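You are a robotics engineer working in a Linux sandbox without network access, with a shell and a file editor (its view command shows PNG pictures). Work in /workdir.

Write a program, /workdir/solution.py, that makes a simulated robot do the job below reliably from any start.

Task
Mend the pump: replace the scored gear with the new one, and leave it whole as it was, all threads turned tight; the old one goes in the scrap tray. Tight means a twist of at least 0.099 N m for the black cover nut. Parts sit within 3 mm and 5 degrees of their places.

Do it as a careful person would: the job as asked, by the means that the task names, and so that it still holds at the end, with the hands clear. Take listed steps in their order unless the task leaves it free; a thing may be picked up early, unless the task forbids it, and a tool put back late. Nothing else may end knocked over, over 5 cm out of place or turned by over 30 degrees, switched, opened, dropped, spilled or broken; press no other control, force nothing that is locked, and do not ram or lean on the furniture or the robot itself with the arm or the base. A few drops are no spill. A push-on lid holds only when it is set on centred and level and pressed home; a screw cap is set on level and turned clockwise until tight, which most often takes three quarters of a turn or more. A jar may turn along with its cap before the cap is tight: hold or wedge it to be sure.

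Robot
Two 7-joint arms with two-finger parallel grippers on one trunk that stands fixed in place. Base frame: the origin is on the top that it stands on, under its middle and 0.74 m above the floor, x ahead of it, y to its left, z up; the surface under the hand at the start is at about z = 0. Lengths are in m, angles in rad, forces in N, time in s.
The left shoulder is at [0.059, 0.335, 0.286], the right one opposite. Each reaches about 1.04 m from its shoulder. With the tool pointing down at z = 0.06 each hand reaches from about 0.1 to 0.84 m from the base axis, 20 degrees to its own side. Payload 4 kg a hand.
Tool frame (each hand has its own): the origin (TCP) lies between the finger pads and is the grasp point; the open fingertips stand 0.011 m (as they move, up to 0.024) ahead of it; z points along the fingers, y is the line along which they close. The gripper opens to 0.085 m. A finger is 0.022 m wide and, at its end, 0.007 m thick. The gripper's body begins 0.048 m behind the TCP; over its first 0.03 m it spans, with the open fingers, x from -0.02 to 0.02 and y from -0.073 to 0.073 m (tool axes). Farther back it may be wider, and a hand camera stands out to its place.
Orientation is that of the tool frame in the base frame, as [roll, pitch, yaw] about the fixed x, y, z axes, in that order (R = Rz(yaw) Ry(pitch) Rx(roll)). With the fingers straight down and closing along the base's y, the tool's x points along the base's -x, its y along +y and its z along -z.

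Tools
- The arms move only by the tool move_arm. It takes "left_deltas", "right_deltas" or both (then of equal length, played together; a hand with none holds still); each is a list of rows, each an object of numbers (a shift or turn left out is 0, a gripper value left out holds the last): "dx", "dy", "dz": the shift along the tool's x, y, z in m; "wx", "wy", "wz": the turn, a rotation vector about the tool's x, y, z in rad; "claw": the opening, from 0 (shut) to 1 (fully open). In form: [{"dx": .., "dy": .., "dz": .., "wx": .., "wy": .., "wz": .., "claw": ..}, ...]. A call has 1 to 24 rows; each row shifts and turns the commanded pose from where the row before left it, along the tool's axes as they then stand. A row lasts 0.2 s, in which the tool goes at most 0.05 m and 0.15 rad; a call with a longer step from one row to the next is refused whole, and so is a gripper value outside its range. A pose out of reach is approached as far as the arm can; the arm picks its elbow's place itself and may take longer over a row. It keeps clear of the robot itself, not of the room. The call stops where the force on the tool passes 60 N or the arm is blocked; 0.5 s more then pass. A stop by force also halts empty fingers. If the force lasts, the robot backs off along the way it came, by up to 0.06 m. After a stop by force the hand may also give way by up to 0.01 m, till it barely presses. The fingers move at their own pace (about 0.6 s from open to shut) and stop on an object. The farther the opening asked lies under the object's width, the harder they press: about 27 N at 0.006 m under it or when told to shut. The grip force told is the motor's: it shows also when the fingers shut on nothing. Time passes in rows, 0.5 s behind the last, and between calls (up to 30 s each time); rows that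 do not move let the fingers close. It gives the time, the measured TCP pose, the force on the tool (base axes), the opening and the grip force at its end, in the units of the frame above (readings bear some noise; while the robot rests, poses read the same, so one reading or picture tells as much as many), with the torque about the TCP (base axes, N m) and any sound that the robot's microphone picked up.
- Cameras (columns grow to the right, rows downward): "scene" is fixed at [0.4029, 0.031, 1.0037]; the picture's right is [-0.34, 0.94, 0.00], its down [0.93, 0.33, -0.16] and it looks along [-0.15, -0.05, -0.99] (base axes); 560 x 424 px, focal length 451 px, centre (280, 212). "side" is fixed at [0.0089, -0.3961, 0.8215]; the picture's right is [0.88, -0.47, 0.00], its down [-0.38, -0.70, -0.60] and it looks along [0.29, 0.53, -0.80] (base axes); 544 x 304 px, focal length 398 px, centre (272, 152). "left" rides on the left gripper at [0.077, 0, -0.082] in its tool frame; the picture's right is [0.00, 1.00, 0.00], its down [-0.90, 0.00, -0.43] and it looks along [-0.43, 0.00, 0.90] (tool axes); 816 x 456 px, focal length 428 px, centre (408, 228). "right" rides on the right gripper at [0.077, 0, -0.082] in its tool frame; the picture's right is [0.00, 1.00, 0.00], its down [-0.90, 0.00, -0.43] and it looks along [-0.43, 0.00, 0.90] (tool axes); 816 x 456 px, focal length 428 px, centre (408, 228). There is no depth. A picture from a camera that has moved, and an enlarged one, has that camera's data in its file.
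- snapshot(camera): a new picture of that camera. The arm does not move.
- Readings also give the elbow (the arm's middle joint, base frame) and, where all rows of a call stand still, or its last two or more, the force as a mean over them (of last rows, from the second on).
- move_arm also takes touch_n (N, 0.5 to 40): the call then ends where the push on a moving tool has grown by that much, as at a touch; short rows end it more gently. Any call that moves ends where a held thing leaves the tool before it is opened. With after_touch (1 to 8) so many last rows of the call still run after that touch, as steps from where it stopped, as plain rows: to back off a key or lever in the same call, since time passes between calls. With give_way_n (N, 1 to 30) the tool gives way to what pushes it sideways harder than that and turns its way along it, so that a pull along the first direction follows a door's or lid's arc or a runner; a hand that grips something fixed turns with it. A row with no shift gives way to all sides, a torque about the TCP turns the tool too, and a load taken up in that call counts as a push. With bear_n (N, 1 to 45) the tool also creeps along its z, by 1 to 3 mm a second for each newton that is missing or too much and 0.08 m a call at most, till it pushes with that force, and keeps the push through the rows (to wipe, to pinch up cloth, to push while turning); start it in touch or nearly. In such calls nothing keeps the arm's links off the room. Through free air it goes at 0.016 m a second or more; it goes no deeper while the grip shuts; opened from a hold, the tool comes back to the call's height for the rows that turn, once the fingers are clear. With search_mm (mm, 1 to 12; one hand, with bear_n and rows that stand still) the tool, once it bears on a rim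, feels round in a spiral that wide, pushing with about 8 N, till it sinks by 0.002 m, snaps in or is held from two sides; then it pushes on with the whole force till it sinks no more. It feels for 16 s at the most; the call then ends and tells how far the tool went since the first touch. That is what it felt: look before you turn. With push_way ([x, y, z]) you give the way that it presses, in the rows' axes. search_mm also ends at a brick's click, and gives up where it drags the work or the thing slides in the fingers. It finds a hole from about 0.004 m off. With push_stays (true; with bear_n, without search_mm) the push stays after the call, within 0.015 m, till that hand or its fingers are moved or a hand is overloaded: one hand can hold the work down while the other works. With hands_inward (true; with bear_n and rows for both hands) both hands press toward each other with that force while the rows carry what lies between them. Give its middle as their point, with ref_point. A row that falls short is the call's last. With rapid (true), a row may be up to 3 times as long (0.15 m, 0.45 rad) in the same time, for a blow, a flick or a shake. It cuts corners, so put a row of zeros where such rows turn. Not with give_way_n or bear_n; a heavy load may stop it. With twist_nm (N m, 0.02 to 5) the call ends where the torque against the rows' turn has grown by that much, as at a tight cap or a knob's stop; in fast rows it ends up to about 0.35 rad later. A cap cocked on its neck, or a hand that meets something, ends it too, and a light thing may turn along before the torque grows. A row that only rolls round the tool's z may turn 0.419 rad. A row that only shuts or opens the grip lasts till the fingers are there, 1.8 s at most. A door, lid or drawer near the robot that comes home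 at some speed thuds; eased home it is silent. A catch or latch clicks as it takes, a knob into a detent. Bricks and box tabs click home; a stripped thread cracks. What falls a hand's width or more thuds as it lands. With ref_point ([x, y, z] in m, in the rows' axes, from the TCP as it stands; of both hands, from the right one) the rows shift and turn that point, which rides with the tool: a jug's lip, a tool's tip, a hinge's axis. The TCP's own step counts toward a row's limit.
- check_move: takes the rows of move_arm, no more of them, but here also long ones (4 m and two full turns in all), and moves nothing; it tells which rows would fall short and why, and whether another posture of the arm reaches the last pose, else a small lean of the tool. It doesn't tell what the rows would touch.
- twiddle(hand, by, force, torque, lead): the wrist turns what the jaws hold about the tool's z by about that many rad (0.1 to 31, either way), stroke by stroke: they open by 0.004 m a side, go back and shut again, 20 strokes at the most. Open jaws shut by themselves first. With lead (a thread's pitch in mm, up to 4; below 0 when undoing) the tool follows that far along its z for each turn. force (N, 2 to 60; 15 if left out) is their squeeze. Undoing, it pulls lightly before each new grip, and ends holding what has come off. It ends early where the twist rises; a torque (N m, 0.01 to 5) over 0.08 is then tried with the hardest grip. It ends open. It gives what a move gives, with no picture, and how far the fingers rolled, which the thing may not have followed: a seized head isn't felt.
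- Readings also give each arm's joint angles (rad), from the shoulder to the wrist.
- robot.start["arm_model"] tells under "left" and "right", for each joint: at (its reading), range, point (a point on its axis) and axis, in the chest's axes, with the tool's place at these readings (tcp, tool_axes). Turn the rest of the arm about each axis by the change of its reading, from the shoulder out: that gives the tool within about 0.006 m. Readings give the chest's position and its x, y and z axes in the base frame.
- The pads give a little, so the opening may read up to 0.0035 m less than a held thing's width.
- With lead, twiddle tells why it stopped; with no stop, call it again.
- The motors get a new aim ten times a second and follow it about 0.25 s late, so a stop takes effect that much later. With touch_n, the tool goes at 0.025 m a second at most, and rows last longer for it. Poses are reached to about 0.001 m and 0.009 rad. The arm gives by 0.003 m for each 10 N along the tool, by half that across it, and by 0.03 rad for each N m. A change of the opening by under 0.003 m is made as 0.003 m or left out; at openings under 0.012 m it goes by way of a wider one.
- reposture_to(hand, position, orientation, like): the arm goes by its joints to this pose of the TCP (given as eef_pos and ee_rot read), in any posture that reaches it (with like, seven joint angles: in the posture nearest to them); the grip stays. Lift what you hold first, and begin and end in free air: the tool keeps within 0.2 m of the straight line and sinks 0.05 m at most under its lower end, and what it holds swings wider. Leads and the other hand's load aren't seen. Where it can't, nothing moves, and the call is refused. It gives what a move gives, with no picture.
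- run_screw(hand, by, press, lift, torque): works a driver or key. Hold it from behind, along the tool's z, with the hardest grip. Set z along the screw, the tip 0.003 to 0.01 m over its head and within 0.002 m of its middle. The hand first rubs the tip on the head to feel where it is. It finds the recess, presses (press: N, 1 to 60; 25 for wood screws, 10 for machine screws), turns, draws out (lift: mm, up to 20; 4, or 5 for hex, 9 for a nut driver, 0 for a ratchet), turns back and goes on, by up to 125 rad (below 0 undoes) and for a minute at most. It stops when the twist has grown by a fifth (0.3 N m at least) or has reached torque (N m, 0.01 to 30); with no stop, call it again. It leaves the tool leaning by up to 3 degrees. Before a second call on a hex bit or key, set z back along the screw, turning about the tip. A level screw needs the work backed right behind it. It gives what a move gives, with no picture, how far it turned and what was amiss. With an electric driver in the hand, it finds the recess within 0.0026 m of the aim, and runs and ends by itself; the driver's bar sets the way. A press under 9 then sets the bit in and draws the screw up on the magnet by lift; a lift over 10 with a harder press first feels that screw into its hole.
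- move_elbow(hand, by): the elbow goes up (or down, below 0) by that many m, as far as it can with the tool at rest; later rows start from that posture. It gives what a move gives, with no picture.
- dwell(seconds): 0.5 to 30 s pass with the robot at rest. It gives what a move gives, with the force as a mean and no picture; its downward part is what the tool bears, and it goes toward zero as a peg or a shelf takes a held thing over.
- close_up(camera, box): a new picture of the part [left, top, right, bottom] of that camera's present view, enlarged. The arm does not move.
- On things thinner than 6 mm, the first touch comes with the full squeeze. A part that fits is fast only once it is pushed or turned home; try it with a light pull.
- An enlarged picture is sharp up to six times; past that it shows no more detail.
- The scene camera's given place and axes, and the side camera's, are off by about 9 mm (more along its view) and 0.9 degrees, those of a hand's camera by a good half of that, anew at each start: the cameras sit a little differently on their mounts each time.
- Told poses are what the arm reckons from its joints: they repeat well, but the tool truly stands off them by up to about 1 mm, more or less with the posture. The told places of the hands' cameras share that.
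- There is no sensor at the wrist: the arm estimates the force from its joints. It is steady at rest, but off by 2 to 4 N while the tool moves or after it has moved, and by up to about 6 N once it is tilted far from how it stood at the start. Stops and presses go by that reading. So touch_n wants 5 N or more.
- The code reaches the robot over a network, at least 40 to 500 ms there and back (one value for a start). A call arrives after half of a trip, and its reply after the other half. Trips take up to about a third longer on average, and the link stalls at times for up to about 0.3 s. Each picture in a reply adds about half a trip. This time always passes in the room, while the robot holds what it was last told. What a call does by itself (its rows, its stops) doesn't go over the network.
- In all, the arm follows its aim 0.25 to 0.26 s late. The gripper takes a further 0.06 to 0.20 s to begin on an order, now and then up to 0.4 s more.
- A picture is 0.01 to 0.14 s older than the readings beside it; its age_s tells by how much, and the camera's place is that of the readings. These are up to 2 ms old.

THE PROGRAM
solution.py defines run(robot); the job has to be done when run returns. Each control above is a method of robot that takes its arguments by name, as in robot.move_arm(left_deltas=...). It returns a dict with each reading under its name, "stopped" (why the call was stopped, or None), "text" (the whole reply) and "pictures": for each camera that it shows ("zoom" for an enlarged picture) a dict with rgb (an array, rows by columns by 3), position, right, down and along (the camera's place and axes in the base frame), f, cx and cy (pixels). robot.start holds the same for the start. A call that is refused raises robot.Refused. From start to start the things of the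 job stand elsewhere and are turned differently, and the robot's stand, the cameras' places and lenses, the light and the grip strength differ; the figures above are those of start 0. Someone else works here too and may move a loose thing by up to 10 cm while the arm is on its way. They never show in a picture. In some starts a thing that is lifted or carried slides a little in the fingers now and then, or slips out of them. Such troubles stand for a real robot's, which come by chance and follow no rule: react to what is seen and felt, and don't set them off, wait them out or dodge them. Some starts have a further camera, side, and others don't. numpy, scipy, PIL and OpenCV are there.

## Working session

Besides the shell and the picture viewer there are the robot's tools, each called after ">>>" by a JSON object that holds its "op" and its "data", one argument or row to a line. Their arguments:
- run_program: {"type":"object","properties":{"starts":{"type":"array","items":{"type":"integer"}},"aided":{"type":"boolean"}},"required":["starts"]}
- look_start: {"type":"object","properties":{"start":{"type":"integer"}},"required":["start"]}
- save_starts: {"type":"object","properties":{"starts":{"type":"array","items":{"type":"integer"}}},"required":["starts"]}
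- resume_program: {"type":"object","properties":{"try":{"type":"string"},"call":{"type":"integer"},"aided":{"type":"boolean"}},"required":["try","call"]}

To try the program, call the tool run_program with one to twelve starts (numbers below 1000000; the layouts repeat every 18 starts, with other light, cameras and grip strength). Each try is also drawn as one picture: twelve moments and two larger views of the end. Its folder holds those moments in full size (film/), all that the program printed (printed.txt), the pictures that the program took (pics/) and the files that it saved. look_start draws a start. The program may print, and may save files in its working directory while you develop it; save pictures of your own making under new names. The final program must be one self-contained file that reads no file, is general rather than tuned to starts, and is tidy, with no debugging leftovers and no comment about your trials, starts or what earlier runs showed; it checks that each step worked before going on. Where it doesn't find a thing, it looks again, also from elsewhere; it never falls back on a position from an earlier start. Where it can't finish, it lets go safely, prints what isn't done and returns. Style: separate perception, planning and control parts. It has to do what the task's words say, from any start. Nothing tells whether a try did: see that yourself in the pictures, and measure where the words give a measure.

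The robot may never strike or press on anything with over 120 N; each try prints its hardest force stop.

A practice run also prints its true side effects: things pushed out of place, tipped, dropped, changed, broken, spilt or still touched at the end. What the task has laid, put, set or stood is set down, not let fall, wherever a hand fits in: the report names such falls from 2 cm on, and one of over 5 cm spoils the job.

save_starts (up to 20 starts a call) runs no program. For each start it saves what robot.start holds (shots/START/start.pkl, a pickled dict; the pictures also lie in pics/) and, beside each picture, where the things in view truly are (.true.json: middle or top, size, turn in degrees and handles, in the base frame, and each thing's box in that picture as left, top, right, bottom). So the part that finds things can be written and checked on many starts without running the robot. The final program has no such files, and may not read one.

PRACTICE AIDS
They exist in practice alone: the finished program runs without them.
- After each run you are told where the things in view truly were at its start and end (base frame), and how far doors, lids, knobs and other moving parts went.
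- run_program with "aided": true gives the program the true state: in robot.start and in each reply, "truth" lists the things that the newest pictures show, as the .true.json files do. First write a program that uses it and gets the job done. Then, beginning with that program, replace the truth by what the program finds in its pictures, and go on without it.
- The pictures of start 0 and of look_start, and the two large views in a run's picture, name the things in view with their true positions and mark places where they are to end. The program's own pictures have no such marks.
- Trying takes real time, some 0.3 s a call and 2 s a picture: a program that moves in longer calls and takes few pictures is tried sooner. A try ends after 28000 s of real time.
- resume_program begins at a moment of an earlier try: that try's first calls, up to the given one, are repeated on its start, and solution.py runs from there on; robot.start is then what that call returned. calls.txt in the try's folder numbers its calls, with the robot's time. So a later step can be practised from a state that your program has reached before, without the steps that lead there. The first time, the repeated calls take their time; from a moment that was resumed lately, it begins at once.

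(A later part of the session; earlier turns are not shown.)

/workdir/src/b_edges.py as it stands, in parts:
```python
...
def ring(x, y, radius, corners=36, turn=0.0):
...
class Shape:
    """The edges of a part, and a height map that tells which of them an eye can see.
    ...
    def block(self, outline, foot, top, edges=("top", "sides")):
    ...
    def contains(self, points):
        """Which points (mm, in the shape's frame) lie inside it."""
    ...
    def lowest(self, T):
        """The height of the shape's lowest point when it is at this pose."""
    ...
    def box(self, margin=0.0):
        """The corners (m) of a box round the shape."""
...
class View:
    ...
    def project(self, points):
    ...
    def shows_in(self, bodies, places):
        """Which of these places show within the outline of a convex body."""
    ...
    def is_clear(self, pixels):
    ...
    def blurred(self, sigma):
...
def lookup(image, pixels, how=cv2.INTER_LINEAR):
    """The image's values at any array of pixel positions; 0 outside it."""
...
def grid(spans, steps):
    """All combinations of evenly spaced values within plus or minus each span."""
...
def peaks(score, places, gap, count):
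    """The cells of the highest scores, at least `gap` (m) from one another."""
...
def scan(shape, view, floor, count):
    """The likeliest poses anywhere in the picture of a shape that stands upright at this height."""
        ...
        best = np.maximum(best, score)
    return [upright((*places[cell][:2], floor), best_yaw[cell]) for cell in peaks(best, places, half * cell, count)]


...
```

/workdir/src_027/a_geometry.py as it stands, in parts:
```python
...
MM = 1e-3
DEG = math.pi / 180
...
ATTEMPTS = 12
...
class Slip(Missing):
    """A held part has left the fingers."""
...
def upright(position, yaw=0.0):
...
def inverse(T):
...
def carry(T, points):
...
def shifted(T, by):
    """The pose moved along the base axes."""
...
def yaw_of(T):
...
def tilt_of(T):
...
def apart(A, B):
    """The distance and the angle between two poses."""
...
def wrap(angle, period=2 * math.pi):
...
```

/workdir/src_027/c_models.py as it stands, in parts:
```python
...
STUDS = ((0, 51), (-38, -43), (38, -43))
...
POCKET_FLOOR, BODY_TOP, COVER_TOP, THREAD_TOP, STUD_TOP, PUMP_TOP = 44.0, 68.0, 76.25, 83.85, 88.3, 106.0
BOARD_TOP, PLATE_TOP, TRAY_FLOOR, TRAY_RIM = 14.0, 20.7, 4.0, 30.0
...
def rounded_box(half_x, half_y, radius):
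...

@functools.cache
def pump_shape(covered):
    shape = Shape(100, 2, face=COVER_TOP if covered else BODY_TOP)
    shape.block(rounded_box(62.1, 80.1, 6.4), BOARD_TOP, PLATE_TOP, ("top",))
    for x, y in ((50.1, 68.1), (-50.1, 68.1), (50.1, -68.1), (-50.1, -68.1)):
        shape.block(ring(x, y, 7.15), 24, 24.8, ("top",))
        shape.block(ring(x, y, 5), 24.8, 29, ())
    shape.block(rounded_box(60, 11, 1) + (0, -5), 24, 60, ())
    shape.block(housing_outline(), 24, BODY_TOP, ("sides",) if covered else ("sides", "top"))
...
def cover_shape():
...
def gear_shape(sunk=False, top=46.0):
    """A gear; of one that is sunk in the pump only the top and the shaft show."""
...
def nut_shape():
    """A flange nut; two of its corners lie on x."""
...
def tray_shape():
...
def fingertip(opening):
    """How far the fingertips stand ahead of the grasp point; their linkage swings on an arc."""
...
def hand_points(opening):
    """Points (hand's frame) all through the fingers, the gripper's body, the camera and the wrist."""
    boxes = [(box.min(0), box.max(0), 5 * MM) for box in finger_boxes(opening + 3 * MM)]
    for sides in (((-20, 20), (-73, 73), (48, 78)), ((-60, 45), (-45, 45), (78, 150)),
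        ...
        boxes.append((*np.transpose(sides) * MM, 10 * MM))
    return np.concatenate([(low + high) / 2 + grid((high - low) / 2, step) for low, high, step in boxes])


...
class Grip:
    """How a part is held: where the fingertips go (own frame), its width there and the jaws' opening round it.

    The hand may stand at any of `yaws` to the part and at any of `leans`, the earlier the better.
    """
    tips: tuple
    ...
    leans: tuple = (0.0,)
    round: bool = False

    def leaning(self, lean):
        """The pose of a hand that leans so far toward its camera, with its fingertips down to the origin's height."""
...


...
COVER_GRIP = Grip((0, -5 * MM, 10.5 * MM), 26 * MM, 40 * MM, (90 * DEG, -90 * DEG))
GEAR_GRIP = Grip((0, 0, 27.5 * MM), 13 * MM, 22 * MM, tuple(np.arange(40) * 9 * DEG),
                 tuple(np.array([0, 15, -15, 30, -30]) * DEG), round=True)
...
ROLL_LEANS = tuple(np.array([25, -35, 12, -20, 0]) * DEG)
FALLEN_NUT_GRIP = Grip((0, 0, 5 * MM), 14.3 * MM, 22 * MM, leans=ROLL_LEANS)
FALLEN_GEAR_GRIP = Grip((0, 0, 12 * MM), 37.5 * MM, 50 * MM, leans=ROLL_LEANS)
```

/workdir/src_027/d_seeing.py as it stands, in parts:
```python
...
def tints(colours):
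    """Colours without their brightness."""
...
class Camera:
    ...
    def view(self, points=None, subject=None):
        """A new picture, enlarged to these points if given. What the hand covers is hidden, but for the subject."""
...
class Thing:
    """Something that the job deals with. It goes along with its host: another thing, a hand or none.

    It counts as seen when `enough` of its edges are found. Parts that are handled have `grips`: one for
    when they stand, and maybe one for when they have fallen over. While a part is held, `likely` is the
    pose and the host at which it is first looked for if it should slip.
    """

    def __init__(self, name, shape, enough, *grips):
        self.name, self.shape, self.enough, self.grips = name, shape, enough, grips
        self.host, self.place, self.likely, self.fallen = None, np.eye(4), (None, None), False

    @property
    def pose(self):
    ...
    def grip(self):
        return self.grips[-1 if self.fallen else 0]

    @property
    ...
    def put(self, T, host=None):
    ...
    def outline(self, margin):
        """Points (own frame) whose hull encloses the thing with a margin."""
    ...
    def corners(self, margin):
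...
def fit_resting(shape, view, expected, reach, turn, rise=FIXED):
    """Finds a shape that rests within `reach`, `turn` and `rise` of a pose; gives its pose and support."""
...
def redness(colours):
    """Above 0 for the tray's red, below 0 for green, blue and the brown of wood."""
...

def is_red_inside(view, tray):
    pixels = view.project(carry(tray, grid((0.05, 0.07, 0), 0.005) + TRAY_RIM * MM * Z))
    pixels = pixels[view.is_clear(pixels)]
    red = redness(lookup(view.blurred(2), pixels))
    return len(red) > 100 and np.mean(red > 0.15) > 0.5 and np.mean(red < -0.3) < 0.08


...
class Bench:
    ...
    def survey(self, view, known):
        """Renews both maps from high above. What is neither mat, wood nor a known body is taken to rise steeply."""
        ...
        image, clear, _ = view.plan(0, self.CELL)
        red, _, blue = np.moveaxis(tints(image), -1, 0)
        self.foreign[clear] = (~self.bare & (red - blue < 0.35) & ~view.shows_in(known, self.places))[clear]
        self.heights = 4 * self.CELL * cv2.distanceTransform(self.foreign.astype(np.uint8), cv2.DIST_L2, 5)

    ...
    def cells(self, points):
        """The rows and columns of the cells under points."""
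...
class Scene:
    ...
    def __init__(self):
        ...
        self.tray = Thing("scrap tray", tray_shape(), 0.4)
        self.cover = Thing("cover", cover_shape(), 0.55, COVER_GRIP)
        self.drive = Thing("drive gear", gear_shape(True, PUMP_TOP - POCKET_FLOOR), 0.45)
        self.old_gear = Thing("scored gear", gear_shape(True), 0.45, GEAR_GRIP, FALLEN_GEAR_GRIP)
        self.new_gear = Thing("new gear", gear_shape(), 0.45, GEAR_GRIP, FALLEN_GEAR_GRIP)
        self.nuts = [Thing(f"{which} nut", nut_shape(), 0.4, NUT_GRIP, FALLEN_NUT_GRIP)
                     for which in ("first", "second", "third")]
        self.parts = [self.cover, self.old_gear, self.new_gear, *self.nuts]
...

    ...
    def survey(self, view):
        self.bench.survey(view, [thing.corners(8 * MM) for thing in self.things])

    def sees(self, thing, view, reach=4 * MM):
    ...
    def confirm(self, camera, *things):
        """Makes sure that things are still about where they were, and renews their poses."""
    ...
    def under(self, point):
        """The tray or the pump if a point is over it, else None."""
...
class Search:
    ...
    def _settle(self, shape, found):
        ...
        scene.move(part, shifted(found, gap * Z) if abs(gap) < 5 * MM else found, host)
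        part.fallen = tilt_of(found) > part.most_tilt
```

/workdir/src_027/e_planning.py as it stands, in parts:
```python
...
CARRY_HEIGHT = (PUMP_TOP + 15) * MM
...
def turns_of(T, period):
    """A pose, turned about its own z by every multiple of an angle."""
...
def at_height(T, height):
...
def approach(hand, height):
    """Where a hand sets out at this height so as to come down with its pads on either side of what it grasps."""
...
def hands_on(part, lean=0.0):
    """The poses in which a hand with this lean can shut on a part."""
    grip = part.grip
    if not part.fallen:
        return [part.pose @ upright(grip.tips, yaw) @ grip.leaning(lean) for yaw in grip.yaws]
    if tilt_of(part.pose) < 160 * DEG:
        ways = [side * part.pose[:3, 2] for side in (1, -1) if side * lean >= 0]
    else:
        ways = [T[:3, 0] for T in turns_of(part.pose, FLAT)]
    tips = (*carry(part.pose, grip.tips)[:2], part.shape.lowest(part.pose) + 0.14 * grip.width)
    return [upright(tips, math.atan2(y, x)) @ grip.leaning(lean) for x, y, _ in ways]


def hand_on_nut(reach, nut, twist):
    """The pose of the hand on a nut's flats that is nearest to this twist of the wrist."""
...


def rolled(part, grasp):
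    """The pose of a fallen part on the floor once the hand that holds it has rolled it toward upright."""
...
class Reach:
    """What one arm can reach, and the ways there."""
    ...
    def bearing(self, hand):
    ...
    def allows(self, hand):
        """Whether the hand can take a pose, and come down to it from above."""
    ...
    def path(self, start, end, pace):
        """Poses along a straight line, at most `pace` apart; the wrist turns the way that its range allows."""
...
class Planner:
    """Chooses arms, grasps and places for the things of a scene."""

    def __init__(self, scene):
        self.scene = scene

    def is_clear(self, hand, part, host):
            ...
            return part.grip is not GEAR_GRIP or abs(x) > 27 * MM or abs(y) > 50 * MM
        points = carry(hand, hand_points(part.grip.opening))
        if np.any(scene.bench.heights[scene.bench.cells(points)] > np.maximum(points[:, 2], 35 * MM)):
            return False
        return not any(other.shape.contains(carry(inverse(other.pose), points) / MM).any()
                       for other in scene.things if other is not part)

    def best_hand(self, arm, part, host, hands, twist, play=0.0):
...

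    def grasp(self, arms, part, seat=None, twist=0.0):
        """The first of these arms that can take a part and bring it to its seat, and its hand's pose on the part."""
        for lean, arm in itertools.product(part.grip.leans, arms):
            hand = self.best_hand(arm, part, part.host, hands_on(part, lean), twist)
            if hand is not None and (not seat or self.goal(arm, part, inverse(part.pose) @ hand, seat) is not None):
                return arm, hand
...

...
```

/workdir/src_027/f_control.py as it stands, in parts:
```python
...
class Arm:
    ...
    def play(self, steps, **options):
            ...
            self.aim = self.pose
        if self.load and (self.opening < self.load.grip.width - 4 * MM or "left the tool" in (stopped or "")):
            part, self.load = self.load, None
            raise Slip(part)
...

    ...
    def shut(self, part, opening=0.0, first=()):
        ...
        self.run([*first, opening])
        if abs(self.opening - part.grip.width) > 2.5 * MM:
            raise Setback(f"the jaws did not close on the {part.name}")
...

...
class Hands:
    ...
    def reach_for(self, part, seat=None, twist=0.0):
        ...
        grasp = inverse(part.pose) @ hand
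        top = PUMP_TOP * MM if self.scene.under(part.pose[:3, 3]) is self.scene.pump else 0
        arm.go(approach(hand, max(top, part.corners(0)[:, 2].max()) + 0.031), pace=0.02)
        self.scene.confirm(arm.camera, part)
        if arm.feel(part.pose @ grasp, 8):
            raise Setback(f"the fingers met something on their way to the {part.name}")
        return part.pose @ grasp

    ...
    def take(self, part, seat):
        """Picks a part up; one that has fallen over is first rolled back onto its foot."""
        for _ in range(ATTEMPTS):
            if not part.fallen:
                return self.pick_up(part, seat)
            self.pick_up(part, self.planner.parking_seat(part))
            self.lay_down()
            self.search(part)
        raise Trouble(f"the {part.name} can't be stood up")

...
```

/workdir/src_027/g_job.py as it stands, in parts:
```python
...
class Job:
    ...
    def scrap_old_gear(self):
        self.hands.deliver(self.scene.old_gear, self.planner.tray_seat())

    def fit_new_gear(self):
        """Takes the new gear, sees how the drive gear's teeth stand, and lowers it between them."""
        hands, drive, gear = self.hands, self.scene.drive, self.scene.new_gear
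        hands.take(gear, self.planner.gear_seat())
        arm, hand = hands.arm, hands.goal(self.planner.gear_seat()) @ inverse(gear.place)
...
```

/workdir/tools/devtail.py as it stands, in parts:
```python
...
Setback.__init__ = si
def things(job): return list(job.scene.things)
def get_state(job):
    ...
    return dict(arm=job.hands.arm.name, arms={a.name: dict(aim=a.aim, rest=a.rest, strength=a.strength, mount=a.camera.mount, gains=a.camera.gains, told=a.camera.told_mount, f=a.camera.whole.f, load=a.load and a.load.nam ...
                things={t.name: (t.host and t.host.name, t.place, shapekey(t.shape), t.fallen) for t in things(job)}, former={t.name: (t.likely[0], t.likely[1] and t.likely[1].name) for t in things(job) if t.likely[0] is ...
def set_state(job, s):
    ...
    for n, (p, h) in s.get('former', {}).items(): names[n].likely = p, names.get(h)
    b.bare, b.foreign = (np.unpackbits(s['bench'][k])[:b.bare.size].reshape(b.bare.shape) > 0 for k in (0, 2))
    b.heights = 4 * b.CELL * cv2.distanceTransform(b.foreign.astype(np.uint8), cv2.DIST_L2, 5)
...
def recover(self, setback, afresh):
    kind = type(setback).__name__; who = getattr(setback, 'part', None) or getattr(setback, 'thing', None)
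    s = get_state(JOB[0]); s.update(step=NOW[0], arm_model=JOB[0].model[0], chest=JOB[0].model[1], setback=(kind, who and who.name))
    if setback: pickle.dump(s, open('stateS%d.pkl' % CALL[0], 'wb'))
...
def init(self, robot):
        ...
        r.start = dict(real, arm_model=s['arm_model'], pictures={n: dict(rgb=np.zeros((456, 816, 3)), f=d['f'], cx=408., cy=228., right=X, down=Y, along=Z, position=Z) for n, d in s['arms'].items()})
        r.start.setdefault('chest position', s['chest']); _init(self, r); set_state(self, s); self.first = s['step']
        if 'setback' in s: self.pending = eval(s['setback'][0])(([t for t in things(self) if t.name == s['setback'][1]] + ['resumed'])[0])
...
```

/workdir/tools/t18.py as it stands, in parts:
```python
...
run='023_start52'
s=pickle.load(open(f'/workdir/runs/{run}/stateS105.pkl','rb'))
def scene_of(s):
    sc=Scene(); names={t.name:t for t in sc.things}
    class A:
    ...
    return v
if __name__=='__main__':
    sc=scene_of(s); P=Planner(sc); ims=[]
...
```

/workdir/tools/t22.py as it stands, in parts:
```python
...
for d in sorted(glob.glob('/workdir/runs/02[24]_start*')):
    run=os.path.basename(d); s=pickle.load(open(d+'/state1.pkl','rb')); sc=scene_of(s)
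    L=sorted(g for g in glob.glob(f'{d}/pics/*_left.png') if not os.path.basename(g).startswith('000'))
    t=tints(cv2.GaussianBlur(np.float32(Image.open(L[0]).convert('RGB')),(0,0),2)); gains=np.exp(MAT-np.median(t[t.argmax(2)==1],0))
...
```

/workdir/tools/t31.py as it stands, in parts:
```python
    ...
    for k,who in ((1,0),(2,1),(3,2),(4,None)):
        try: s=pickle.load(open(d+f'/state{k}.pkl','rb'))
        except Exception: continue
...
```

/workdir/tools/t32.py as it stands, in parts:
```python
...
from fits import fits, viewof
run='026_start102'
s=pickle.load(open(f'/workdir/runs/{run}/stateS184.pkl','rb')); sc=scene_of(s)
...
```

View /workdir/view/o.png

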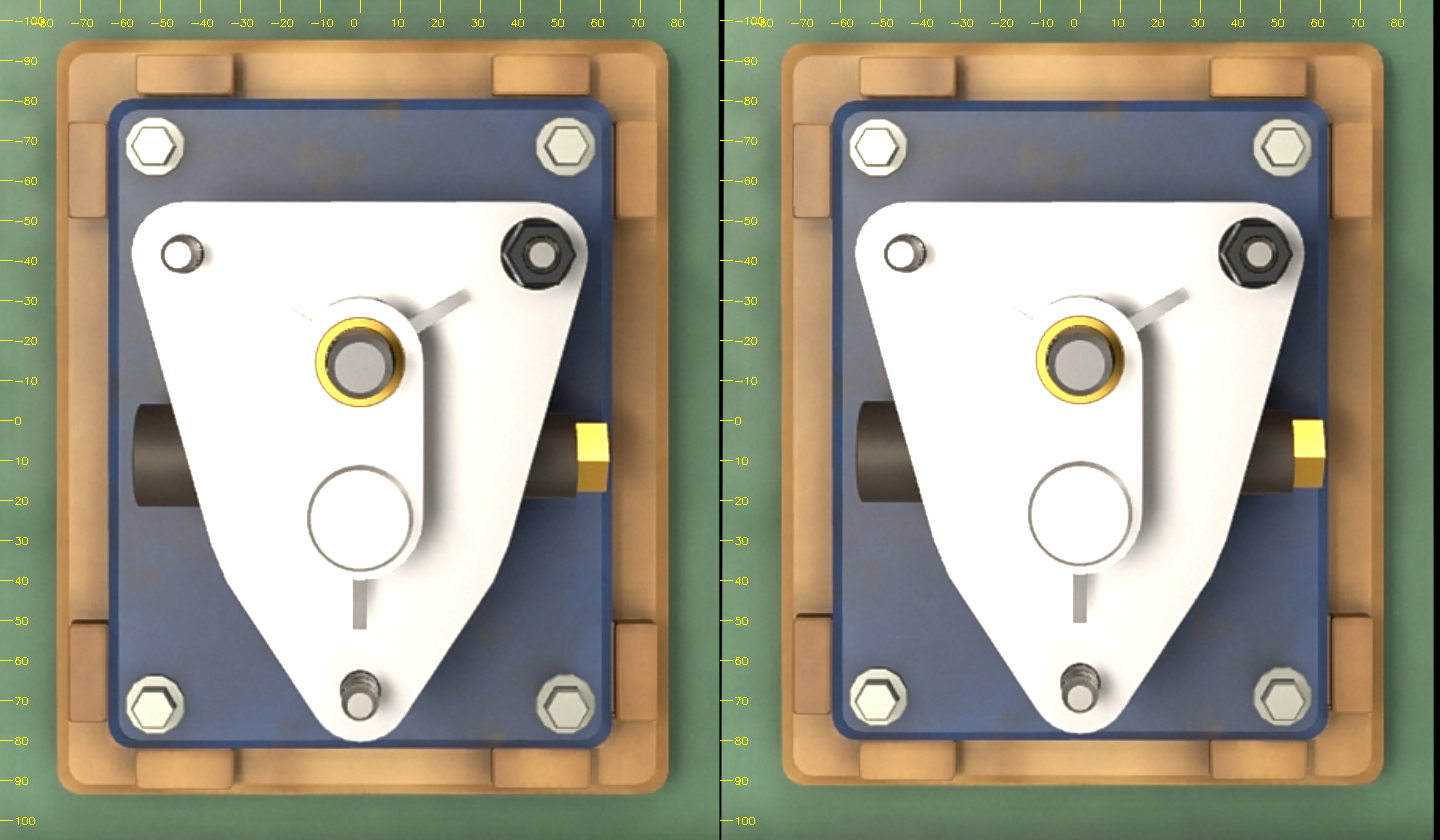

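```bash
cd /workdir && python - <<'E'
def edit(p,*pairs):
    s=open(p).read()
    for a,b in pairs:
        assert s.count(a)==1,(p,a,s.count(a)); s=s.replace(a,b)
    open(p,'w').write(s)
edit('src/c_models.py',
('''@functools.cache
def pump_shape(covered):
    shape = Shape(100, 2, face=COVER_TOP if covered else BODY_TOP)
    shape.block(rounded_box(62.1, 80.1, 6.4), BOARD_TOP, PLATE_TOP, ("top",))
    for x, y in ((50.1, 68.1), (-50.1, 68.1), (50.1, -68.1), (-50.1, -68.1)):
        shape.block(ring(x, y, 7.15), 24, 24.8, ("top",))
        shape.block(ring(x, y, 5), 24.8, 29, ())
''','''def add_board(shape, half_x, half_y, edges):
    shape.block(rounded_box(half_x, half_y, 6), 0, BOARD_TOP - 3, edges)
    shape.block(rounded_box(half_x - 2, half_y - 2, 4), 0, BOARD_TOP, ())


@functools.cache
def board_shape():
    """The board that the new gear comes on."""
    shape = Shape(120, 4, face=BOARD_TOP - 3, period=math.pi)
    add_board(shape, 107.5, 77.5, ("top",))
    return shape


@functools.cache
def pump_shape(covered):
    """The pump, between the cleats of its board."""
    shape = Shape(100, 2, face=COVER_TOP if covered else BODY_TOP)
    add_board(shape, 77, 95, ())
    shape.block(rounded_box(62.1, 80.1, 6.4), BOARD_TOP, PLATE_TOP, ("top",))
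    for corner in np.array([(1, 1), (-1, 1), (1, -1), (-1, -1)]):
        shape.block(ring(*corner * (50.1, 68.1), 7.15), 24, 24.8, ("top",))
        shape.block(ring(*corner * (50.1, 68.1), 5), 24.8, 29, ())
        shape.block(rounded_box(5, 12, 1) + corner * (68, 62), BOARD_TOP, PLATE_TOP, ())
        shape.block(rounded_box(12, 5, 1) + corner * (44, 86), BOARD_TOP, PLATE_TOP, ())
'''),
('''    """Points (hand's frame) all through the fingers, the gripper's body, the camera and the wrist."""
''','''    """Points (hand's frame) all through the pads, and through the rest of the gripper, the camera and the wrist."""
'''),
('''    return np.concatenate([(low + high) / 2 + grid((high - low) / 2, step) for low, high, step in boxes])
''','''    points = [(low + high) / 2 + grid((high - low) / 2, step) for low, high, step in boxes]
    return np.concatenate(points[:2]), np.concatenate(points[2:])
'''),
('''    The hand may stand at any of `yaws` to the part and at any of `leans`, the earlier the better.
''','''    The hand may stand at any of `yaws` to the part and at any of `leans`, the earlier the better. The shut
    jaws may be off the width by `slack`.
'''),
('''    round: bool = False
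''','''    slack: float = 2.5 * MM
    round: bool = False
    pinch: bool = False
'''),
('''FALLEN_GEAR_GRIP = Grip((0, 0, 12 * MM), 37.5 * MM, 50 * MM, leans=ROLL_LEANS)
''','''FALLEN_GEAR_GRIP = Grip((0, 0, 12 * MM), 37.5 * MM, 50 * MM, leans=ROLL_LEANS)

# A part in a cramped place is pinched in any way that the fingers fit in, only to be laid on open ground.
PINCH_YAWS, PINCH_LEANS = tuple(np.arange(24) * 15 * DEG), tuple(np.array([0, -20, 20, -38, 38]) * DEG)
NUT_PINCH = Grip((0, 0, 5 * MM), 14 * MM, 23 * MM, PINCH_YAWS, PINCH_LEANS, 4.5 * MM, pinch=True)
GEAR_PINCH = Grip((0, 0, 14 * MM), 32 * MM, 59 * MM, PINCH_YAWS, PINCH_LEANS, 21 * MM, pinch=True)
'''))
edit('src/d_seeing.py',
('''    It counts as seen when `enough` of its edges are found. Parts that are handled have `grips`: one for
    when they stand, and maybe one for when they have fallen over. While a part is held, `likely` is the
    pose and the host at which it is first looked for if it should slip.
''','''    It counts as seen when `enough` of its edges are found. Parts that are handled have `grips`: for when
    they stand, when they have `fallen` over, and when their place is too `cramped` for either. While a
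    part is held, `likely` is the pose and the host at which it is first looked for if it should slip.
'''),
('''        self.host, self.place, self.likely, self.fallen = None, np.eye(4), (None, None), False
''','''        self.host, self.place, self.likely = None, np.eye(4), (None, None)
        self.fallen = self.cramped = False
'''),
('''        return self.grips[-1 if self.fallen else 0]
''','''        return self.grips[2 if self.cramped else 1 if self.fallen else 0]
'''),
('''def is_red_inside(view, tray):
    pixels = view.project(carry(tray, grid((0.05, 0.07, 0), 0.005) + TRAY_RIM * MM * Z))
    pixels = pixels[view.is_clear(pixels)]
    red = redness(lookup(view.blurred(2), pixels))
    return len(red) > 100 and np.mean(red > 0.15) > 0.5 and np.mean(red < -0.3) < 0.08
''','''def is_warm(colours):
    """True for the brown of wood and for red."""
    red, _, blue = np.moveaxis(tints(colours), -1, 0)
    return red - blue > 0.35


def colours_inside(view, shape, T):
    """The colours that a picture shows well inside the outline of a flat shape."""
    pixels = view.project(carry(T, grid(shape.box(-9 * MM).max(0) * (1, 1, 0), 0.005) + shape.face * MM * Z))
    return lookup(view.blurred(2), pixels[view.is_clear(pixels)])


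def is_red_inside(view, tray):
    red = redness(colours_inside(view, tray_shape(), tray))
    return len(red) > 100 and np.mean(red > 0.15) > 0.5 and np.mean(red < -0.3) < 0.08


def is_wood_inside(view, board):
    colours = colours_inside(view, board_shape(), board)
    return len(colours) > 400 and np.mean(is_warm(colours) & (redness(colours) < 0.15)) > 0.75
'''),
('''        red, _, blue = np.moveaxis(tints(image), -1, 0)
        self.foreign[clear] = (~self.bare & (red - blue < 0.35) & ~view.shows_in(known, self.places))[clear]
''','''        self.foreign[clear] = ~(self.bare | is_warm(image) | view.shows_in(known, self.places))[clear]
'''),
('''        self.cover = Thing("cover", cover_shape(), 0.55, COVER_GRIP)
''','''        self.board = Thing("gear board", board_shape(), 0.5)
        self.cover = Thing("cover", cover_shape(), 0.55, COVER_GRIP, COVER_GRIP, COVER_GRIP)
'''),
('''0.45, GEAR_GRIP, FALLEN_GEAR_GRIP)
        self.new_gear''','''0.45, GEAR_GRIP, FALLEN_GEAR_GRIP, GEAR_PINCH)
        self.new_gear'''),
('''gear_shape(), 0.45, GEAR_GRIP, FALLEN_GEAR_GRIP)
''','''gear_shape(), 0.45, GEAR_GRIP, FALLEN_GEAR_GRIP, GEAR_PINCH)
'''),
('''NUT_GRIP, FALLEN_NUT_GRIP)
''','''NUT_GRIP, FALLEN_NUT_GRIP, NUT_PINCH)
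'''),
('''        self.bench.survey(view, [thing.corners(8 * MM) for thing in self.things])
''','''        """Renews the maps of the bench from high above, and the pose of the gear board if that shows."""
        self.bench.survey(view, [thing.corners(8 * MM) for thing in self.things])
        board = self.board
        for candidate in itertools.chain([board.pose], scan(board.shape, view, 0, 3)):
            found, support = fit_resting(board.shape, view, candidate, 8 * MM, 3 * DEG)
            if support > board.enough and is_wood_inside(view, found):
                return board.put(found)
'''),
('''        part.fallen = tilt_of(found) > part.most_tilt''','''        part.fallen, part.cramped = tilt_of(found) > part.most_tilt, False'''))
edit('src/b_edges.py',
('''    return [upright((*places[cell][:2], floor), best_yaw[cell]) for cell in peaks(best, places, half * cell, count)]
''','''    for peak in peaks(best, places, half * cell, count):
        yield upright((*places[peak][:2], floor), best_yaw[peak])
'''))
edit('src/e_planning.py',
('''def hand_on_nut(''','''def pinches(part):
    """The poses in which a hand can pinch a part however it lies, in groups: the best group first.

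    The pads may stand to one side of the part and above its foot, so long as they still cover its upper half.
    """
    grip, points, frames = part.grip, carry(part.pose, part.outline(0)), []
    for yaw in grip.yaws:
        frame = upright((*carry(part.pose, grip.tips)[:2], points[:, 2].min()), yaw)
        across = carry(inverse(frame), points)[:, 1]
        frames.append(frame @ pose((across.min() + across.max()) / 2 * Y))
    height = np.ptp(points[:, 2])
    for share, lean, offset in itertools.product((0.2, 0.45, 0.62), grip.leans, (0, 4, -4, 8, -8)):
        hand = pose((offset * MM, 0, share * height)) @ grip.leaning(lean)
        x, _, z = carry(inverse(hand), 0.76 * height * Z)
        if abs(x) < 8.5 * MM and z > 1 * MM - fingertip(grip.width):
            yield [frame @ hand for frame in frames]


def hand_on_nut('''),
('''    """Chooses arms, grasps and places for the things of a scene."""

    def __init__(self, scene):
        self.scene = scene
''','''    """Chooses arms, grasps and places for the things of a scene. No pinch is chosen that is among the `tried`."""

    def __init__(self, scene):
        self.scene, self.tried = scene, []
'''),
('''        points = carry(hand, hand_points(part.grip.opening))
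        if np.any(scene.bench.heights[scene.bench.cells(points)] > np.maximum(points[:, 2], 35 * MM)):
            return False
        return not any(other.shape.contains(carry(inverse(other.pose), points) / MM).any()
                       for other in scene.things if other is not part)
''','''        for points in (carry(hand, points) for points in hand_points(part.grip.opening)):
            if np.any(scene.bench.heights[scene.bench.cells(points)] > np.maximum(points[:, 2], 35 * MM)):
                return False
            if any(other.shape.contains(carry(inverse(other.pose), points) / MM).any()
                   for other in (scene.board, *scene.things) if other is not part):
                return False
        return True
'''),
('''        if not part.fallen:
            yield from (turns_of(place, part.shape.period) for place in places)
            return
        for choosy, place in itertools.product((True, False), places):
            yield [T @ rolled(part, grasp) for T in turns_of(place, 20 * DEG)
                   if not choosy or self.can_roll(arm, part, T)]
''','''        if part.grip.pinch:
            lying = shifted(part.pose, -np.append(part.pose[:2, 3], part.shape.lowest(part.pose)))
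            yield from ([T @ lying for T in turns_of(place, 20 * DEG)] for place in places)
        elif part.fallen:
            for choosy, place in itertools.product((True, False), places):
                yield [T @ rolled(part, grasp) for T in turns_of(place, 20 * DEG)
                       if not choosy or self.can_roll(arm, part, T)]
        else:
            yield from (turns_of(place, part.shape.period) for place in places)
'''),
('''    def grasp(self, arms''','''    def is_tried(self, hand):
        return any(distance < 3 * MM and angle < 18 * DEG for distance, angle in (apart(hand, T) for T in self.tried))

    def grasp(self, arms'''),
('''        for lean, arm in itertools.product(part.grip.leans, arms):
            hand = self.best_hand(arm, part, part.host, hands_on(part, lean), twist)
''','''        if part.grip.pinch:
            groups = [[hand for hand in group if not self.is_tried(hand)] for group in pinches(part)]
        else:
            groups = [hands_on(part, lean) for lean in part.grip.leans]
        plays = (0,) if part.host is self.scene.pump else (4, 2, 0.5) if part.cramped else (2,)
        for play, hands, arm in itertools.product(plays, groups, arms):
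            hand = self.best_hand(arm, part, part.host, hands, twist, play * MM)
'''))
edit('src/f_control.py',
('''        if self.load and (self.opening < self.load.grip.width - 4 * MM or "left the tool" in (stopped or "")):
''','''        grip = self.load and self.load.grip
        if grip and (self.opening < grip.width - grip.slack - 1.5 * MM or "left the tool" in (stopped or "")):
'''),
('''part.grip.width) > 2.5 * MM:''','''part.grip.width) > part.grip.slack:'''),
('''        top = PUMP_TOP * MM if self.scene.under(part.pose[:3, 3]) is self.scene.pump else 0
        arm.go(approach(hand, max(top, part.corners(0)[:, 2].max()) + 0.031), pace=0.02)
        self.scene.confirm(arm.camera, part)
        if arm.feel(part.pose @ grasp, 8):
''','''        top = PUMP_TOP if self.scene.under(part.pose[:3, 3]) is self.scene.pump else TRAY_RIM if part.cramped else 0
        if part.cramped:
            self.planner.tried.append(hand)
        arm.go(approach(hand, max(top * MM, part.corners(0)[:, 2].max()) + 0.031), pace=0.02)
        self.scene.confirm(arm.camera, part)
        if arm.feel(part.pose @ grasp, 8):
            part.cramped = part.host is not self.scene.pump
'''),
('''        """Picks a part up; one that has fallen over is first rolled back onto its foot."""
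        for _ in range(ATTEMPTS):
            if not part.fallen:
                return self.pick_up(part, seat)
            self.pick_up(part, self.planner.parking_seat(part))
            self.lay_down()
            self.search(part)
''','''        """Picks a part up. First it is laid on open ground if it is cramped, and rolled upright if it has fallen."""
        for _ in range(ATTEMPTS):
            try:
                if not (part.fallen or part.cramped):
                    return self.pick_up(part, seat)
                self.pick_up(part, self.planner.parking_seat(part))
            except OutOfReach:
                if part.cramped or part.host is self.scene.pump:
                    raise
                part.cramped = True
            else:
                self.lay_down()
                self.search(part)
'''))
edit('src/g_job.py',
('''        self.hands.deliver(self.scene.old_gear, self.planner.tray_seat())
''','''        try:
            self.hands.deliver(self.scene.old_gear, self.planner.tray_seat())
        except OutOfReach:
            if self.scene.old_gear.host is not self.scene.tray:
                raise
'''))
E
grep -n "scan(" src/*.py tools/devtail.py; sed -n 1,69p tools/devtail.py
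```

```text
src/b_edges.py:359:def scan(shape, view, floor, count):
src/d_seeing.py:307:        for candidate in itertools.chain([board.pose], scan(board.shape, view, 0, 3)):
src/d_seeing.py:385:        for candidate in red_patch(view) if thing is self.scene.tray else scan(thing.shape, view, 0, 4):
src/d_seeing.py:395:        for standing in scan(shape, view, BOARD_TOP / 2 * MM, 3):


# ---- development tail (never part of the final file) ----
import pickle, base64, time, traceback
LOG = open('log.txt', 'a', buffering=1)
np.set_printoptions(precision=2, suppress=True, linewidth=200)
CALL = [0, 0.0, 0]; FITS = []; JOB = []
def log(*a): print(CALL[0], '%.0fs' % CALL[1], *a, file=LOG)
def fmt(T): return '(%.1f %.1f %.1f) y%.1f t%.1f' % (*(T[:3, 3] * 1e3), yaw_of(T) / DEG, tilt_of(T) / DEG)
TRUTH = []
class Proxy:
    def __init__(self, robot): self.real = robot; self.start = robot.start; self.Refused = robot.Refused
    def __getattr__(self, control):
        def f(**k):
            try: r = getattr(self.real, control)(**k)
            except self.Refused as e:
                log('REFUSED', control, e); raise
            CALL[0] += 1; CALL[1] = r.get('time', CALL[1])
            if control in ('snapshot', 'close_up'): CALL[2] += 1
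            if 'truth' in r: TRUTH[:] = r['truth']
            return r
        return f
_call = Arm.call
def call(self, control, **k):
    r = _call(self, control, **k); n = self.name
    rows = k.get(n + '_deltas', ())
    snd = [l for l in r['text'].split('\n') if l.startswith(('sound', 'fingers rolled', 'note', 'short'))]
    log(' ', n[0], control[:4], len(rows), ' '.join('%s %.3g' % (a[:3], b) for a, b in k.items() if a in ('touch_n', 'torque')), fmt(self.pose), 'err', np.round((self.pose[:3, 3] - self.aim[:3, 3]) * 1e3, 1), np.round(turn_of(self.pose @ inverse(self.aim)) * 1e3).astype(int),
        'w %.1f ff %.0f' % (self.opening * 1e3, self.squeeze), 'F', np.round(r[n + '_wrist_force']).astype(int), 'q', np.round(np.array(r[n + '_joint angles'])[[2, 6]], 1), ('STOP ' + r['stopped'][:95]) if r['stopped'] else '', snd or '')
    return r
Arm.call = call
_view = View.__init__
def view(self, picture, camera, gains=1.0):
    _view(self, picture, camera, gains); self.n = CALL[2]; self.hidden = []
    self.told = np.eye(4); self.told[:3] = np.column_stack([picture[key] for key in ("right", "down", "along", "position")])
View.__init__ = view
_hide = View.hide
def hide(self, points): _hide(self, points); self.hidden.append(cv2.convexHull(np.round(self.pixels(points)).astype(np.int32)))
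View.hide = hide
def shapekey(s):
    for k in ('pump_shape(True)', 'pump_shape(False)', 'cover_shape()', 'gear_shape()', 'gear_shape(True)', 'gear_shape(True, PUMP_TOP - POCKET_FLOOR)', 'nut_shape()', 'tray_shape()'):
        if eval(k) is s: return k
def near_truth(T, key):
    word = {'pump': 'pump body', 'cove': 'cover', 'gear': 'gear', 'nut_': 'nut', 'tray': 'tray'}[key[:4]]
    c = [t for t in TRUTH if t['name'].endswith(word) and 'centre' in t]
    if not c: return ''
    t = min(c, key=lambda t: length(np.array(t['centre'][:2]) - T[:2, 3]))
    return 'TRUE %s %s %s' % (np.array(t['centre']) * 1e3, t.get('yaw'), t.get('tilt'))
_locate = locate
def locate(shape, view, frame, spans, spread, within, tries=3):
    t = time.process_time(); T, s = _locate(shape, view, frame, spans, spread, within, tries); key = shapekey(shape); E = frame @ within
    if not QUIET[0]: log('   fit#%d' % view.n, key.replace('_shape', '')[:11], fmt(T), 'sup %.2f' % s, 'n', len(sighted(shape, view, inverse(view.camera) @ T)[0]), 'mv', np.round((T[:3, 3] - E[:3, 3]) * 1e3, 1), '%.1f' % (wrap(yaw_of(T) - yaw_of(E)) / DEG), near_truth(T, key))
    FITS.append(dict(n=view.n, key=key, camera=view.camera, told=view.told, f=view.f, centre=view.centre, hidden=view.hidden, frame=frame, spans=spans, spread=spread, within=within, T=T, s=s, hand=JOB[0].hands.arm.pose, arm=JOB[0].hands.arm.name, load=JOB[0].hands.arm.load and JOB[0].hands.arm.load.name))
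    return T, s
QUIET = [0]; _fit_loose = fit_loose
def fit_loose(shape, view, spot, floors):
    QUIET[0] = 1; T, s = _fit_loose(shape, view, spot, floors); QUIET[0] = 0; key = shapekey(shape)
    log('   loose#%d' % view.n, key.replace('_shape', '')[:11], fmt(T), 'sup %.2f' % s, near_truth(T, key)); return T, s
_fit_askew = fit_askew
def fit_askew(shape, view, *a):
    QUIET[0] = 1; T, s = _fit_askew(shape, view, *a); QUIET[0] = 0; key = shapekey(shape)
    log('   askew#%d' % view.n, key.replace('_shape', '')[:11], fmt(T), 'sup %.2f' % s, near_truth(T, key)); return T, s
_fit_mount = Camera.fit_mount
def fit_mount(self, p):
    ok = _fit_mount(self, p); d = inverse(self.told_mount) @ self.mount; log('MOUNT', ok, d[:3, 3] * 1e3, turn_of(d) * 1e3); return ok
Camera.fit_mount = fit_mount
_ho = height_over
def height_over(*a):
    h = _ho(*a); log('   height %.2f' % (h * 1e3)); return h
```

```bash
cd /workdir && python - <<'E'
def edit(p,*pairs):
    s=open(p).read()
    for a,b in pairs:
        assert s.count(a)==1,(p,a,s.count(a)); s=s.replace(a,b)
    open(p,'w').write(s)
edit('tools/devtail.py',
("'tray_shape()'):","'tray_shape()', 'board_shape()'):"),
("'tray': 'tray'}","'tray': 'tray', 'boar': 'gear board'}"),
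("    if not QUIET[0]: log(","    if not QUIET[0] and key != 'board_shape()': log("),
("def things(job): return list(job.scene.things)","def things(job): return [*job.scene.things, job.scene.board]"),
("call=CALL[0])","call=CALL[0], cramped=[t.name for t in things(job) if t.cramped], tried=job.planner.tried)"),
("    b.bare, b.foreign = (np.unpackbits","    for n in s.get('cramped', ()): names[n].cramped = True\n    b.bare, b.foreign = (np.unpackbits"),
("_ho = height_over","""_grasp = Planner.grasp
def grasp(self, arms, part, *a):
    t = time.process_time(); r = None
    try: r = _grasp(self, arms, part, *a); return r
    finally:
        if part.cramped or not r: log('   GRASP', part.name, fmt(part.pose), 'cramped' * part.cramped, r and (r[0].name, fmt(r[1])), '%.1fs' % (time.process_time() - t), 'board', fmt(self.scene.board.pose))
Planner.grasp = grasp
_ho = height_over"""))
edit('tools/t18.py',("names={t.name:t for t in sc.things}","names={t.name:t for t in (*sc.things,sc.board)}"))
E
cd tools && cat > t33.py <<'E'
from t18 import *
import time
def arms_of(s):
    arms=[]
    for nm in ('left','right'):
        class A: reach=Reach({'arm_model':s['arm_model'],'chest position':s['chest']},nm); name=nm
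        arms.append(A)
    return sorted(arms,key=lambda a:a.name!=s['arm'])
def board_of(run,verbose=False):
    d='/workdir/runs/'+run; s=pickle.load(open(d+'/state1.pkl','rb')); sc=scene_of(s); out=[]
    L=sorted(g for g in glob.glob(f'{d}/pics/*_left.png') if not os.path.basename(g).startswith('000'))
    for l in L[1:3]:
        v=picview(run,os.path.basename(l)[:3],s,w=.0853); v.rgb=v.rgb*np.float32(s['arms']['left']['gains'])
        sc.board.put(np.eye(4)); t=time.time(); sc.survey(v); b=sc.board; c=colours_inside(v,b.shape,b.pose)
        out.append('(%.1f %.1f) y%.1f sup %.2f wood %.2f n%d %.1fs'%(*(b.pose[:2,3]-sc.pump.pose[:2,3])*1e3,wrap(yaw_of(b.pose),math.pi)/DEG,fit_resting(b.shape,v,b.pose,.004,.02)[1],np.mean(is_warm(c)&(redness(c)<.15)) if len(c) else 0,len(c),time.time()-t))
    if verbose: print(run[-3:],out,end=' ')
    return sc.board.pose
if __name__=='__main__':
  _bh=Planner.best_hand
  for d in sorted(glob.glob('/workdir/runs/02[56]_start*')):
    run=os.path.basename(d); B=board_of(run,True); out=''
    for k in (6,7,8,9,10):
        s=pickle.load(open(d+f'/state{k}.pkl','rb')); sc=scene_of(s); sc.board.put(B); P=Planner(sc)
        g,seat=(sc.new_gear,P.gear_seat()) if k==6 else (sc.cover,P.cover_seat()) if k==7 else (sc.nuts[k-8],P.nut_seat(STUDS[k-8])); r=[]
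        for pl in (0,1):
            Planner.best_hand=(lambda self,a,p,h,hs,t,play=0.0:_bh(self,a,p,h,hs,t,play*pl))
            try: arm,hand=P.grasp(arms_of(s),g,seat); r.append((arm.name[0],round(yaw_of(hand)/DEG),round(tilt_of(hand)/DEG)))
            except OutOfReach: r.append(None)
        out+='=' if r[0]==r[1] and r[0] else str((k,r))
    print(out)
E
python t33.py
```

```text
t52 ['(1.9 193.0) y-0.1 sup 0.95 wood 0.98 n1189 0.3s', '(2.0 193.0) y-0.0 sup 0.93 wood 0.99 n1164 0.3s'] Traceback (most recent call last):
  File "/workdir/tools/t33.py", line 23, in <module>
    s=pickle.load(open(d+f'/state{k}.pkl','rb')); sc=scene_of(s); sc.board.put(B); P=Planner(sc)
                  ~~~~^^^^^^^^^^^^^^^^^^^^^^^^^
FileNotFoundError: [Errno 2] No such file or directory: '/workdir/runs/025_start52/state9.pkl'
```

```bash
cd /workdir/tools && sed -i "s/02\[56\]_start\*/026_start*/" t33.py && python t33.py && cat > t34.py <<'E'
from t33 import *
rng=np.random.default_rng(0)
def report(tag,sc,s,g):
    P=Planner(sc); t=time.time()
    for cr in (False,True):
        g.cramped=cr
        try:
            arm,hand=P.grasp(arms_of(s),g,P.parking_seat(g)); return tag,'pinch' if cr else 'proper',arm.name[0],fmt(hand),'%.1fs'%(time.time()-t)
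        except OutOfReach: pass
    return tag,None,'%.1fs'%(time.time()-t)
def lying(p,yaw): T=upright(p,yaw)@pose(turn=90*DEG*Y)@pose(turn=30*DEG*Z)@pose(-5*MM*Z); return shifted(T,(p[2]-nut_shape().lowest(T))*Z)
if __name__=='__main__':
    run='026_start102'; s=pickle.load(open(f'/workdir/runs/{run}/state2.pkl','rb')); B=board_of(run)
    for tag,p in (('corner',(-73,-103,0)),('edge',(85,0,0)),('cleat',(85,62,0)),('gap',(0,104,0)),('gap cleat',(44,106,0)),('margin',(70.5,20,14)),('plate',(45,35,20.7)),('plate2',(0,70,20.7)),('port',(50,15,20.7)),('leaflet',(195,0,0)),('leaf corner',(209,-185,0)),('board edge',(118,190,0))):
        for ly in (0,1):
            sc=scene_of(s); sc.board.put(B); g=sc.nuts[0]; q=carry(sc.pump.pose,np.array(p)*MM); q[2]=p[2]*MM
            g.put(lying(q,rng.uniform(0,6)) if ly else upright(q,rng.uniform(0,6))); g.fallen=bool(ly); print(*report(tag+' L'*ly,sc,s,g))
E
python t34.py
```

```text
100 ['(-5.4 190.3) y5.1 sup 0.98 wood 0.96 n1174 0.3s', '(-5.2 190.6) y5.2 sup 0.79 wood 0.94 n1189 0.3s'] ====(10, [('l', -59, 0), ('l', -179, 0)])
101 ['(1.1 192.0) y-0.2 sup 0.99 wood 0.96 n1189 0.3s', '(1.4 193.9) y-1.0 sup 0.76 wood 0.96 n1189 0.3s'] ==(8, [('l', -60, 0), None])==
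102 ['(2.1 193.3) y-0.2 sup 1.00 wood 0.96 n1176 0.3s', '(2.2 193.1) y-0.2 sup 0.82 wood 0.96 n1189 0.3s'] ====(10, [('r', -178, 0), None])
103 ['(1.3 192.5) y-0.0 sup 0.91 wood 0.97 n1189 0.3s', '(1.7 192.5) y0.0 sup 0.75 wood 0.95 n1189 0.3s'] =====
104 ['(1.5 193.2) y0.1 sup 1.00 wood 0.96 n1157 0.4s', '(1.5 193.1) y0.1 sup 0.91 wood 0.96 n1189 0.3s'] ====(10, [('r', 60, 0), ('r', 180, 0)])
105 ['(2.3 193.5) y-0.2 sup 0.87 wood 0.99 n1189 0.3s', '(1.9 194.0) y-0.2 sup 0.94 wood 1.00 n1160 0.3s'] ====(10, [('r', 0, 0), ('r', 60, 0)])
106 ['(1.9 193.0) y-0.0 sup 0.93 wood 0.98 n1189 0.3s', '(1.6 193.1) y-0.0 sup 1.00 wood 0.98 n1189 0.3s'] =====
107 ['(1.6 192.7) y-0.2 sup 1.00 wood 0.97 n1168 0.4s', '(1.5 192.3) y-0.1 sup 0.84 wood 0.96 n1189 0.3s'] ====(10, [('r', 121, 0), ('r', -179, 0)])
108 ['(2.0 193.7) y-0.2 sup 0.98 wood 0.96 n1168 0.4s', '(2.1 193.5) y-0.2 sup 0.92 wood 0.95 n1189 0.3s'] =====
109 ['(1.7 192.6) y0.0 sup 0.96 wood 0.99 n1170 0.4s', '(1.8 193.1) y-0.0 sup 0.91 wood 0.99 n1189 0.3s'] (6, [('l', -28, 15), ('r', 62, 15)])====
110 ['(0.8 193.7) y0.1 sup 1.00 wood 0.97 n1147 0.3s', '(1.1 192.8) y0.1 sup 0.82 wood 0.96 n1189 0.3s'] =====
111 ['(1.5 192.4) y0.0 sup 0.98 wood 0.97 n1183 0.3s', '(1.5 192.4) y0.1 sup 0.99 wood 0.96 n1189 0.3s'] =====
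corner pinch l (219.8 -54.2 26.7) yaw -105.0 tilt 0.0 0.5s
corner L pinch l (219.9 -54.3 27.6) yaw -105.0 tilt 0.0 0.5s
edge pinch l (386.6 53.0 26.7) yaw 0.0 tilt 0.0 0.4s
edge L pinch l (386.6 52.9 27.6) yaw 0.0 tilt 0.0 0.5s
cleat pinch l (386.4 115.0 26.7) yaw 0.0 tilt 0.0 0.4s
cleat L pinch l (386.4 115.0 27.6) yaw 0.0 tilt 0.0 0.5s
gap None 1.1s
gap L pinch r (293.5 161.4 35.0) yaw 90.0 tilt 20.0 1.0s
gap cleat pinch l (337.3 167.2 29.0) yaw -90.0 tilt 38.0 1.1s
gap cleat L pinch l (337.4 167.2 33.7) yaw -90.0 tilt 38.0 1.0s
margin pinch l (372.0 73.0 40.7) yaw 0.0 tilt 0.0 0.5s
margin L pinch l (372.0 72.9 41.6) yaw 0.0 tilt 0.0 0.5s
plate pinch l (344.6 94.0 48.3) yaw -135.0 tilt 20.0 1.0s
plate L pinch l (349.9 99.5 47.9) yaw -135.0 tilt 38.0 0.6s
plate2 pinch l (293.4 126.8 47.4) yaw 90.0 tilt 0.0 0.4s
plate2 L pinch l (293.3 126.8 48.3) yaw 90.0 tilt 0.0 0.4s
port None 1.2s
port L None 1.4s
leaflet pinch l (484.0 53.3 27.6) yaw 180.0 tilt 20.0 0.6s
leaflet L pinch l (484.0 53.2 28.5) yaw 180.0 tilt 20.0 0.6s
leaf corner proper l (503.0 -131.7 27.1) yaw -110.3 tilt 0.0 0.2s
leaf corner L proper l (503.0 -131.7 26.5) yaw 42.7 tilt 0.0 0.3s
board edge pinch l (419.1 243.1 26.7) yaw 0.0 tilt 0.0 0.4s
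board edge L pinch l (419.1 243.2 27.6) yaw 0.0 tilt 0.0 0.4s
```

```bash
cd /workdir && cat > tools/x_rain.py <<'E'

def print(*a): log('PRINT', *a)
import builtins
def rain(job, parts, first, count, seed, low_share):
    rng = np.random.default_rng(seed); h, sc, P = job.hands, job.scene, job.planner; tally = []
    def spot(part):
        pump = sc.pump.pose
        if rng.random() < low_share:
            kind = rng.choice(['board', 'gear board', 'gap', 'leaflet', 'tray']); r = part.shape.radius * 0.9
            if kind == 'board': p = carry(pump, np.array([rng.choice([-1, 1]) * (77 + r + rng.uniform(0, 4)), rng.uniform(-100, 90), 0]) * MM)
            if kind == 'gear board': p = carry(pump, np.array([110 + r + rng.uniform(0, 4), rng.uniform(120, 240), 0]) * MM)
            if kind == 'gap': p = carry(pump, np.array([rng.uniform(-70, 70), 105, 0]) * MM)
            if kind == 'leaflet': p = carry(pump, np.array([rng.uniform(165, 190), rng.uniform(-190, 200), 0]) * MM)
            if kind == 'tray': p = carry(sc.tray.pose, np.array([rng.uniform(-42, 42), rng.uniform(-62, 62), 0]) * MM)
            return kind, p
        if rng.random() < 0.6: return 'pump', carry(pump, np.array([rng.uniform(-50, 50), rng.uniform(-60, 60), 0]) * MM)
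        return 'way', carry(pump, np.array([rng.uniform(-100, 140), rng.uniform(-140, 140), 0]) * MM)
    def trial(part):
        done = []
        def step():
            if not done:
                h.take(part, P.parking_seat(part)); a = h.arm; done.append(1); a.rise()
                for _ in range(50):
                    kind, p = spot(part); hand = upright((*p[:2], CARRY_HEIGHT + a.lowest()), a.reach.bearing(pose(p)) + (2.3 * rng.choice([-1, 1]) if kind == 'leaflet' else rng.uniform(-1, 1)))
                    if a.reach.allows(at_height(hand, 0.06)): break
                done.append(kind)
                if kind in ('pump', 'way'):
                    v = carry(upright((0, 0, 0), rng.uniform(0, 7)), X * rng.choice([0, 0.02, 0.035]))
                    a.travel(shifted(hand, -2 * v)); d = (a.aim @ FLIP)[:3, :3].T @ v
                    rows = [dict(dx=float(d[0]), dy=float(d[1]), dz=float(d[2])) for _ in range(4)]; rows[1]['claw'] = float(part.grip.opening + 0.015) / WIDEST
                else:
                    a.travel(hand); low = at_height(hand, a.lowest() + (0.045 if kind != 'tray' else 0.04))
                    a.go(low @ pose(turn=(0 if kind == 'leaflet' else rng.choice([0, 0.5])) * Y), pace=0.02); rows = [dict(claw=float(part.grip.opening + 0.01) / WIDEST), {}]
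                log('DROP', part.name, kind, np.round(p[:2] * 1e3)); a.call('move_arm', **{a.name + '_deltas': rows}); a.aim = a.pose; a.load = None
                part.likely = part.likely[0], None
                raise Slip(part)
            h.deliver(part, P.parking_seat(part))
        try: job.attempt(step); ok = True
        except Exception: ok = False
        log('RESULT', part.name, done[1:], ok); tally.append(ok); return ok
    def whole():
        k = 0
        while len(tally) < count and k < len(parts):
            if first[k]: job.attempt(first[k]); first[k] = None
            if not trial(parts[k]): k += 1; job.attempt(job.withdraw)
        builtins.print('drops', tally)
    return 'rain', whole
_steps0 = _steps
def _steps(self):
    s = _steps0(self); sc = self.scene; seed = int(abs(self.hands.arms[0].camera.whole.rgb.sum())) % 100000
    return s[:1] + [rain(self, sc.nuts, [s[1][1], s[2][1], s[3][1]], 8, seed, 0.4)]
E
python tools/build.py dev extra=tools/x_rain.py
```

```text
2157 lines
```

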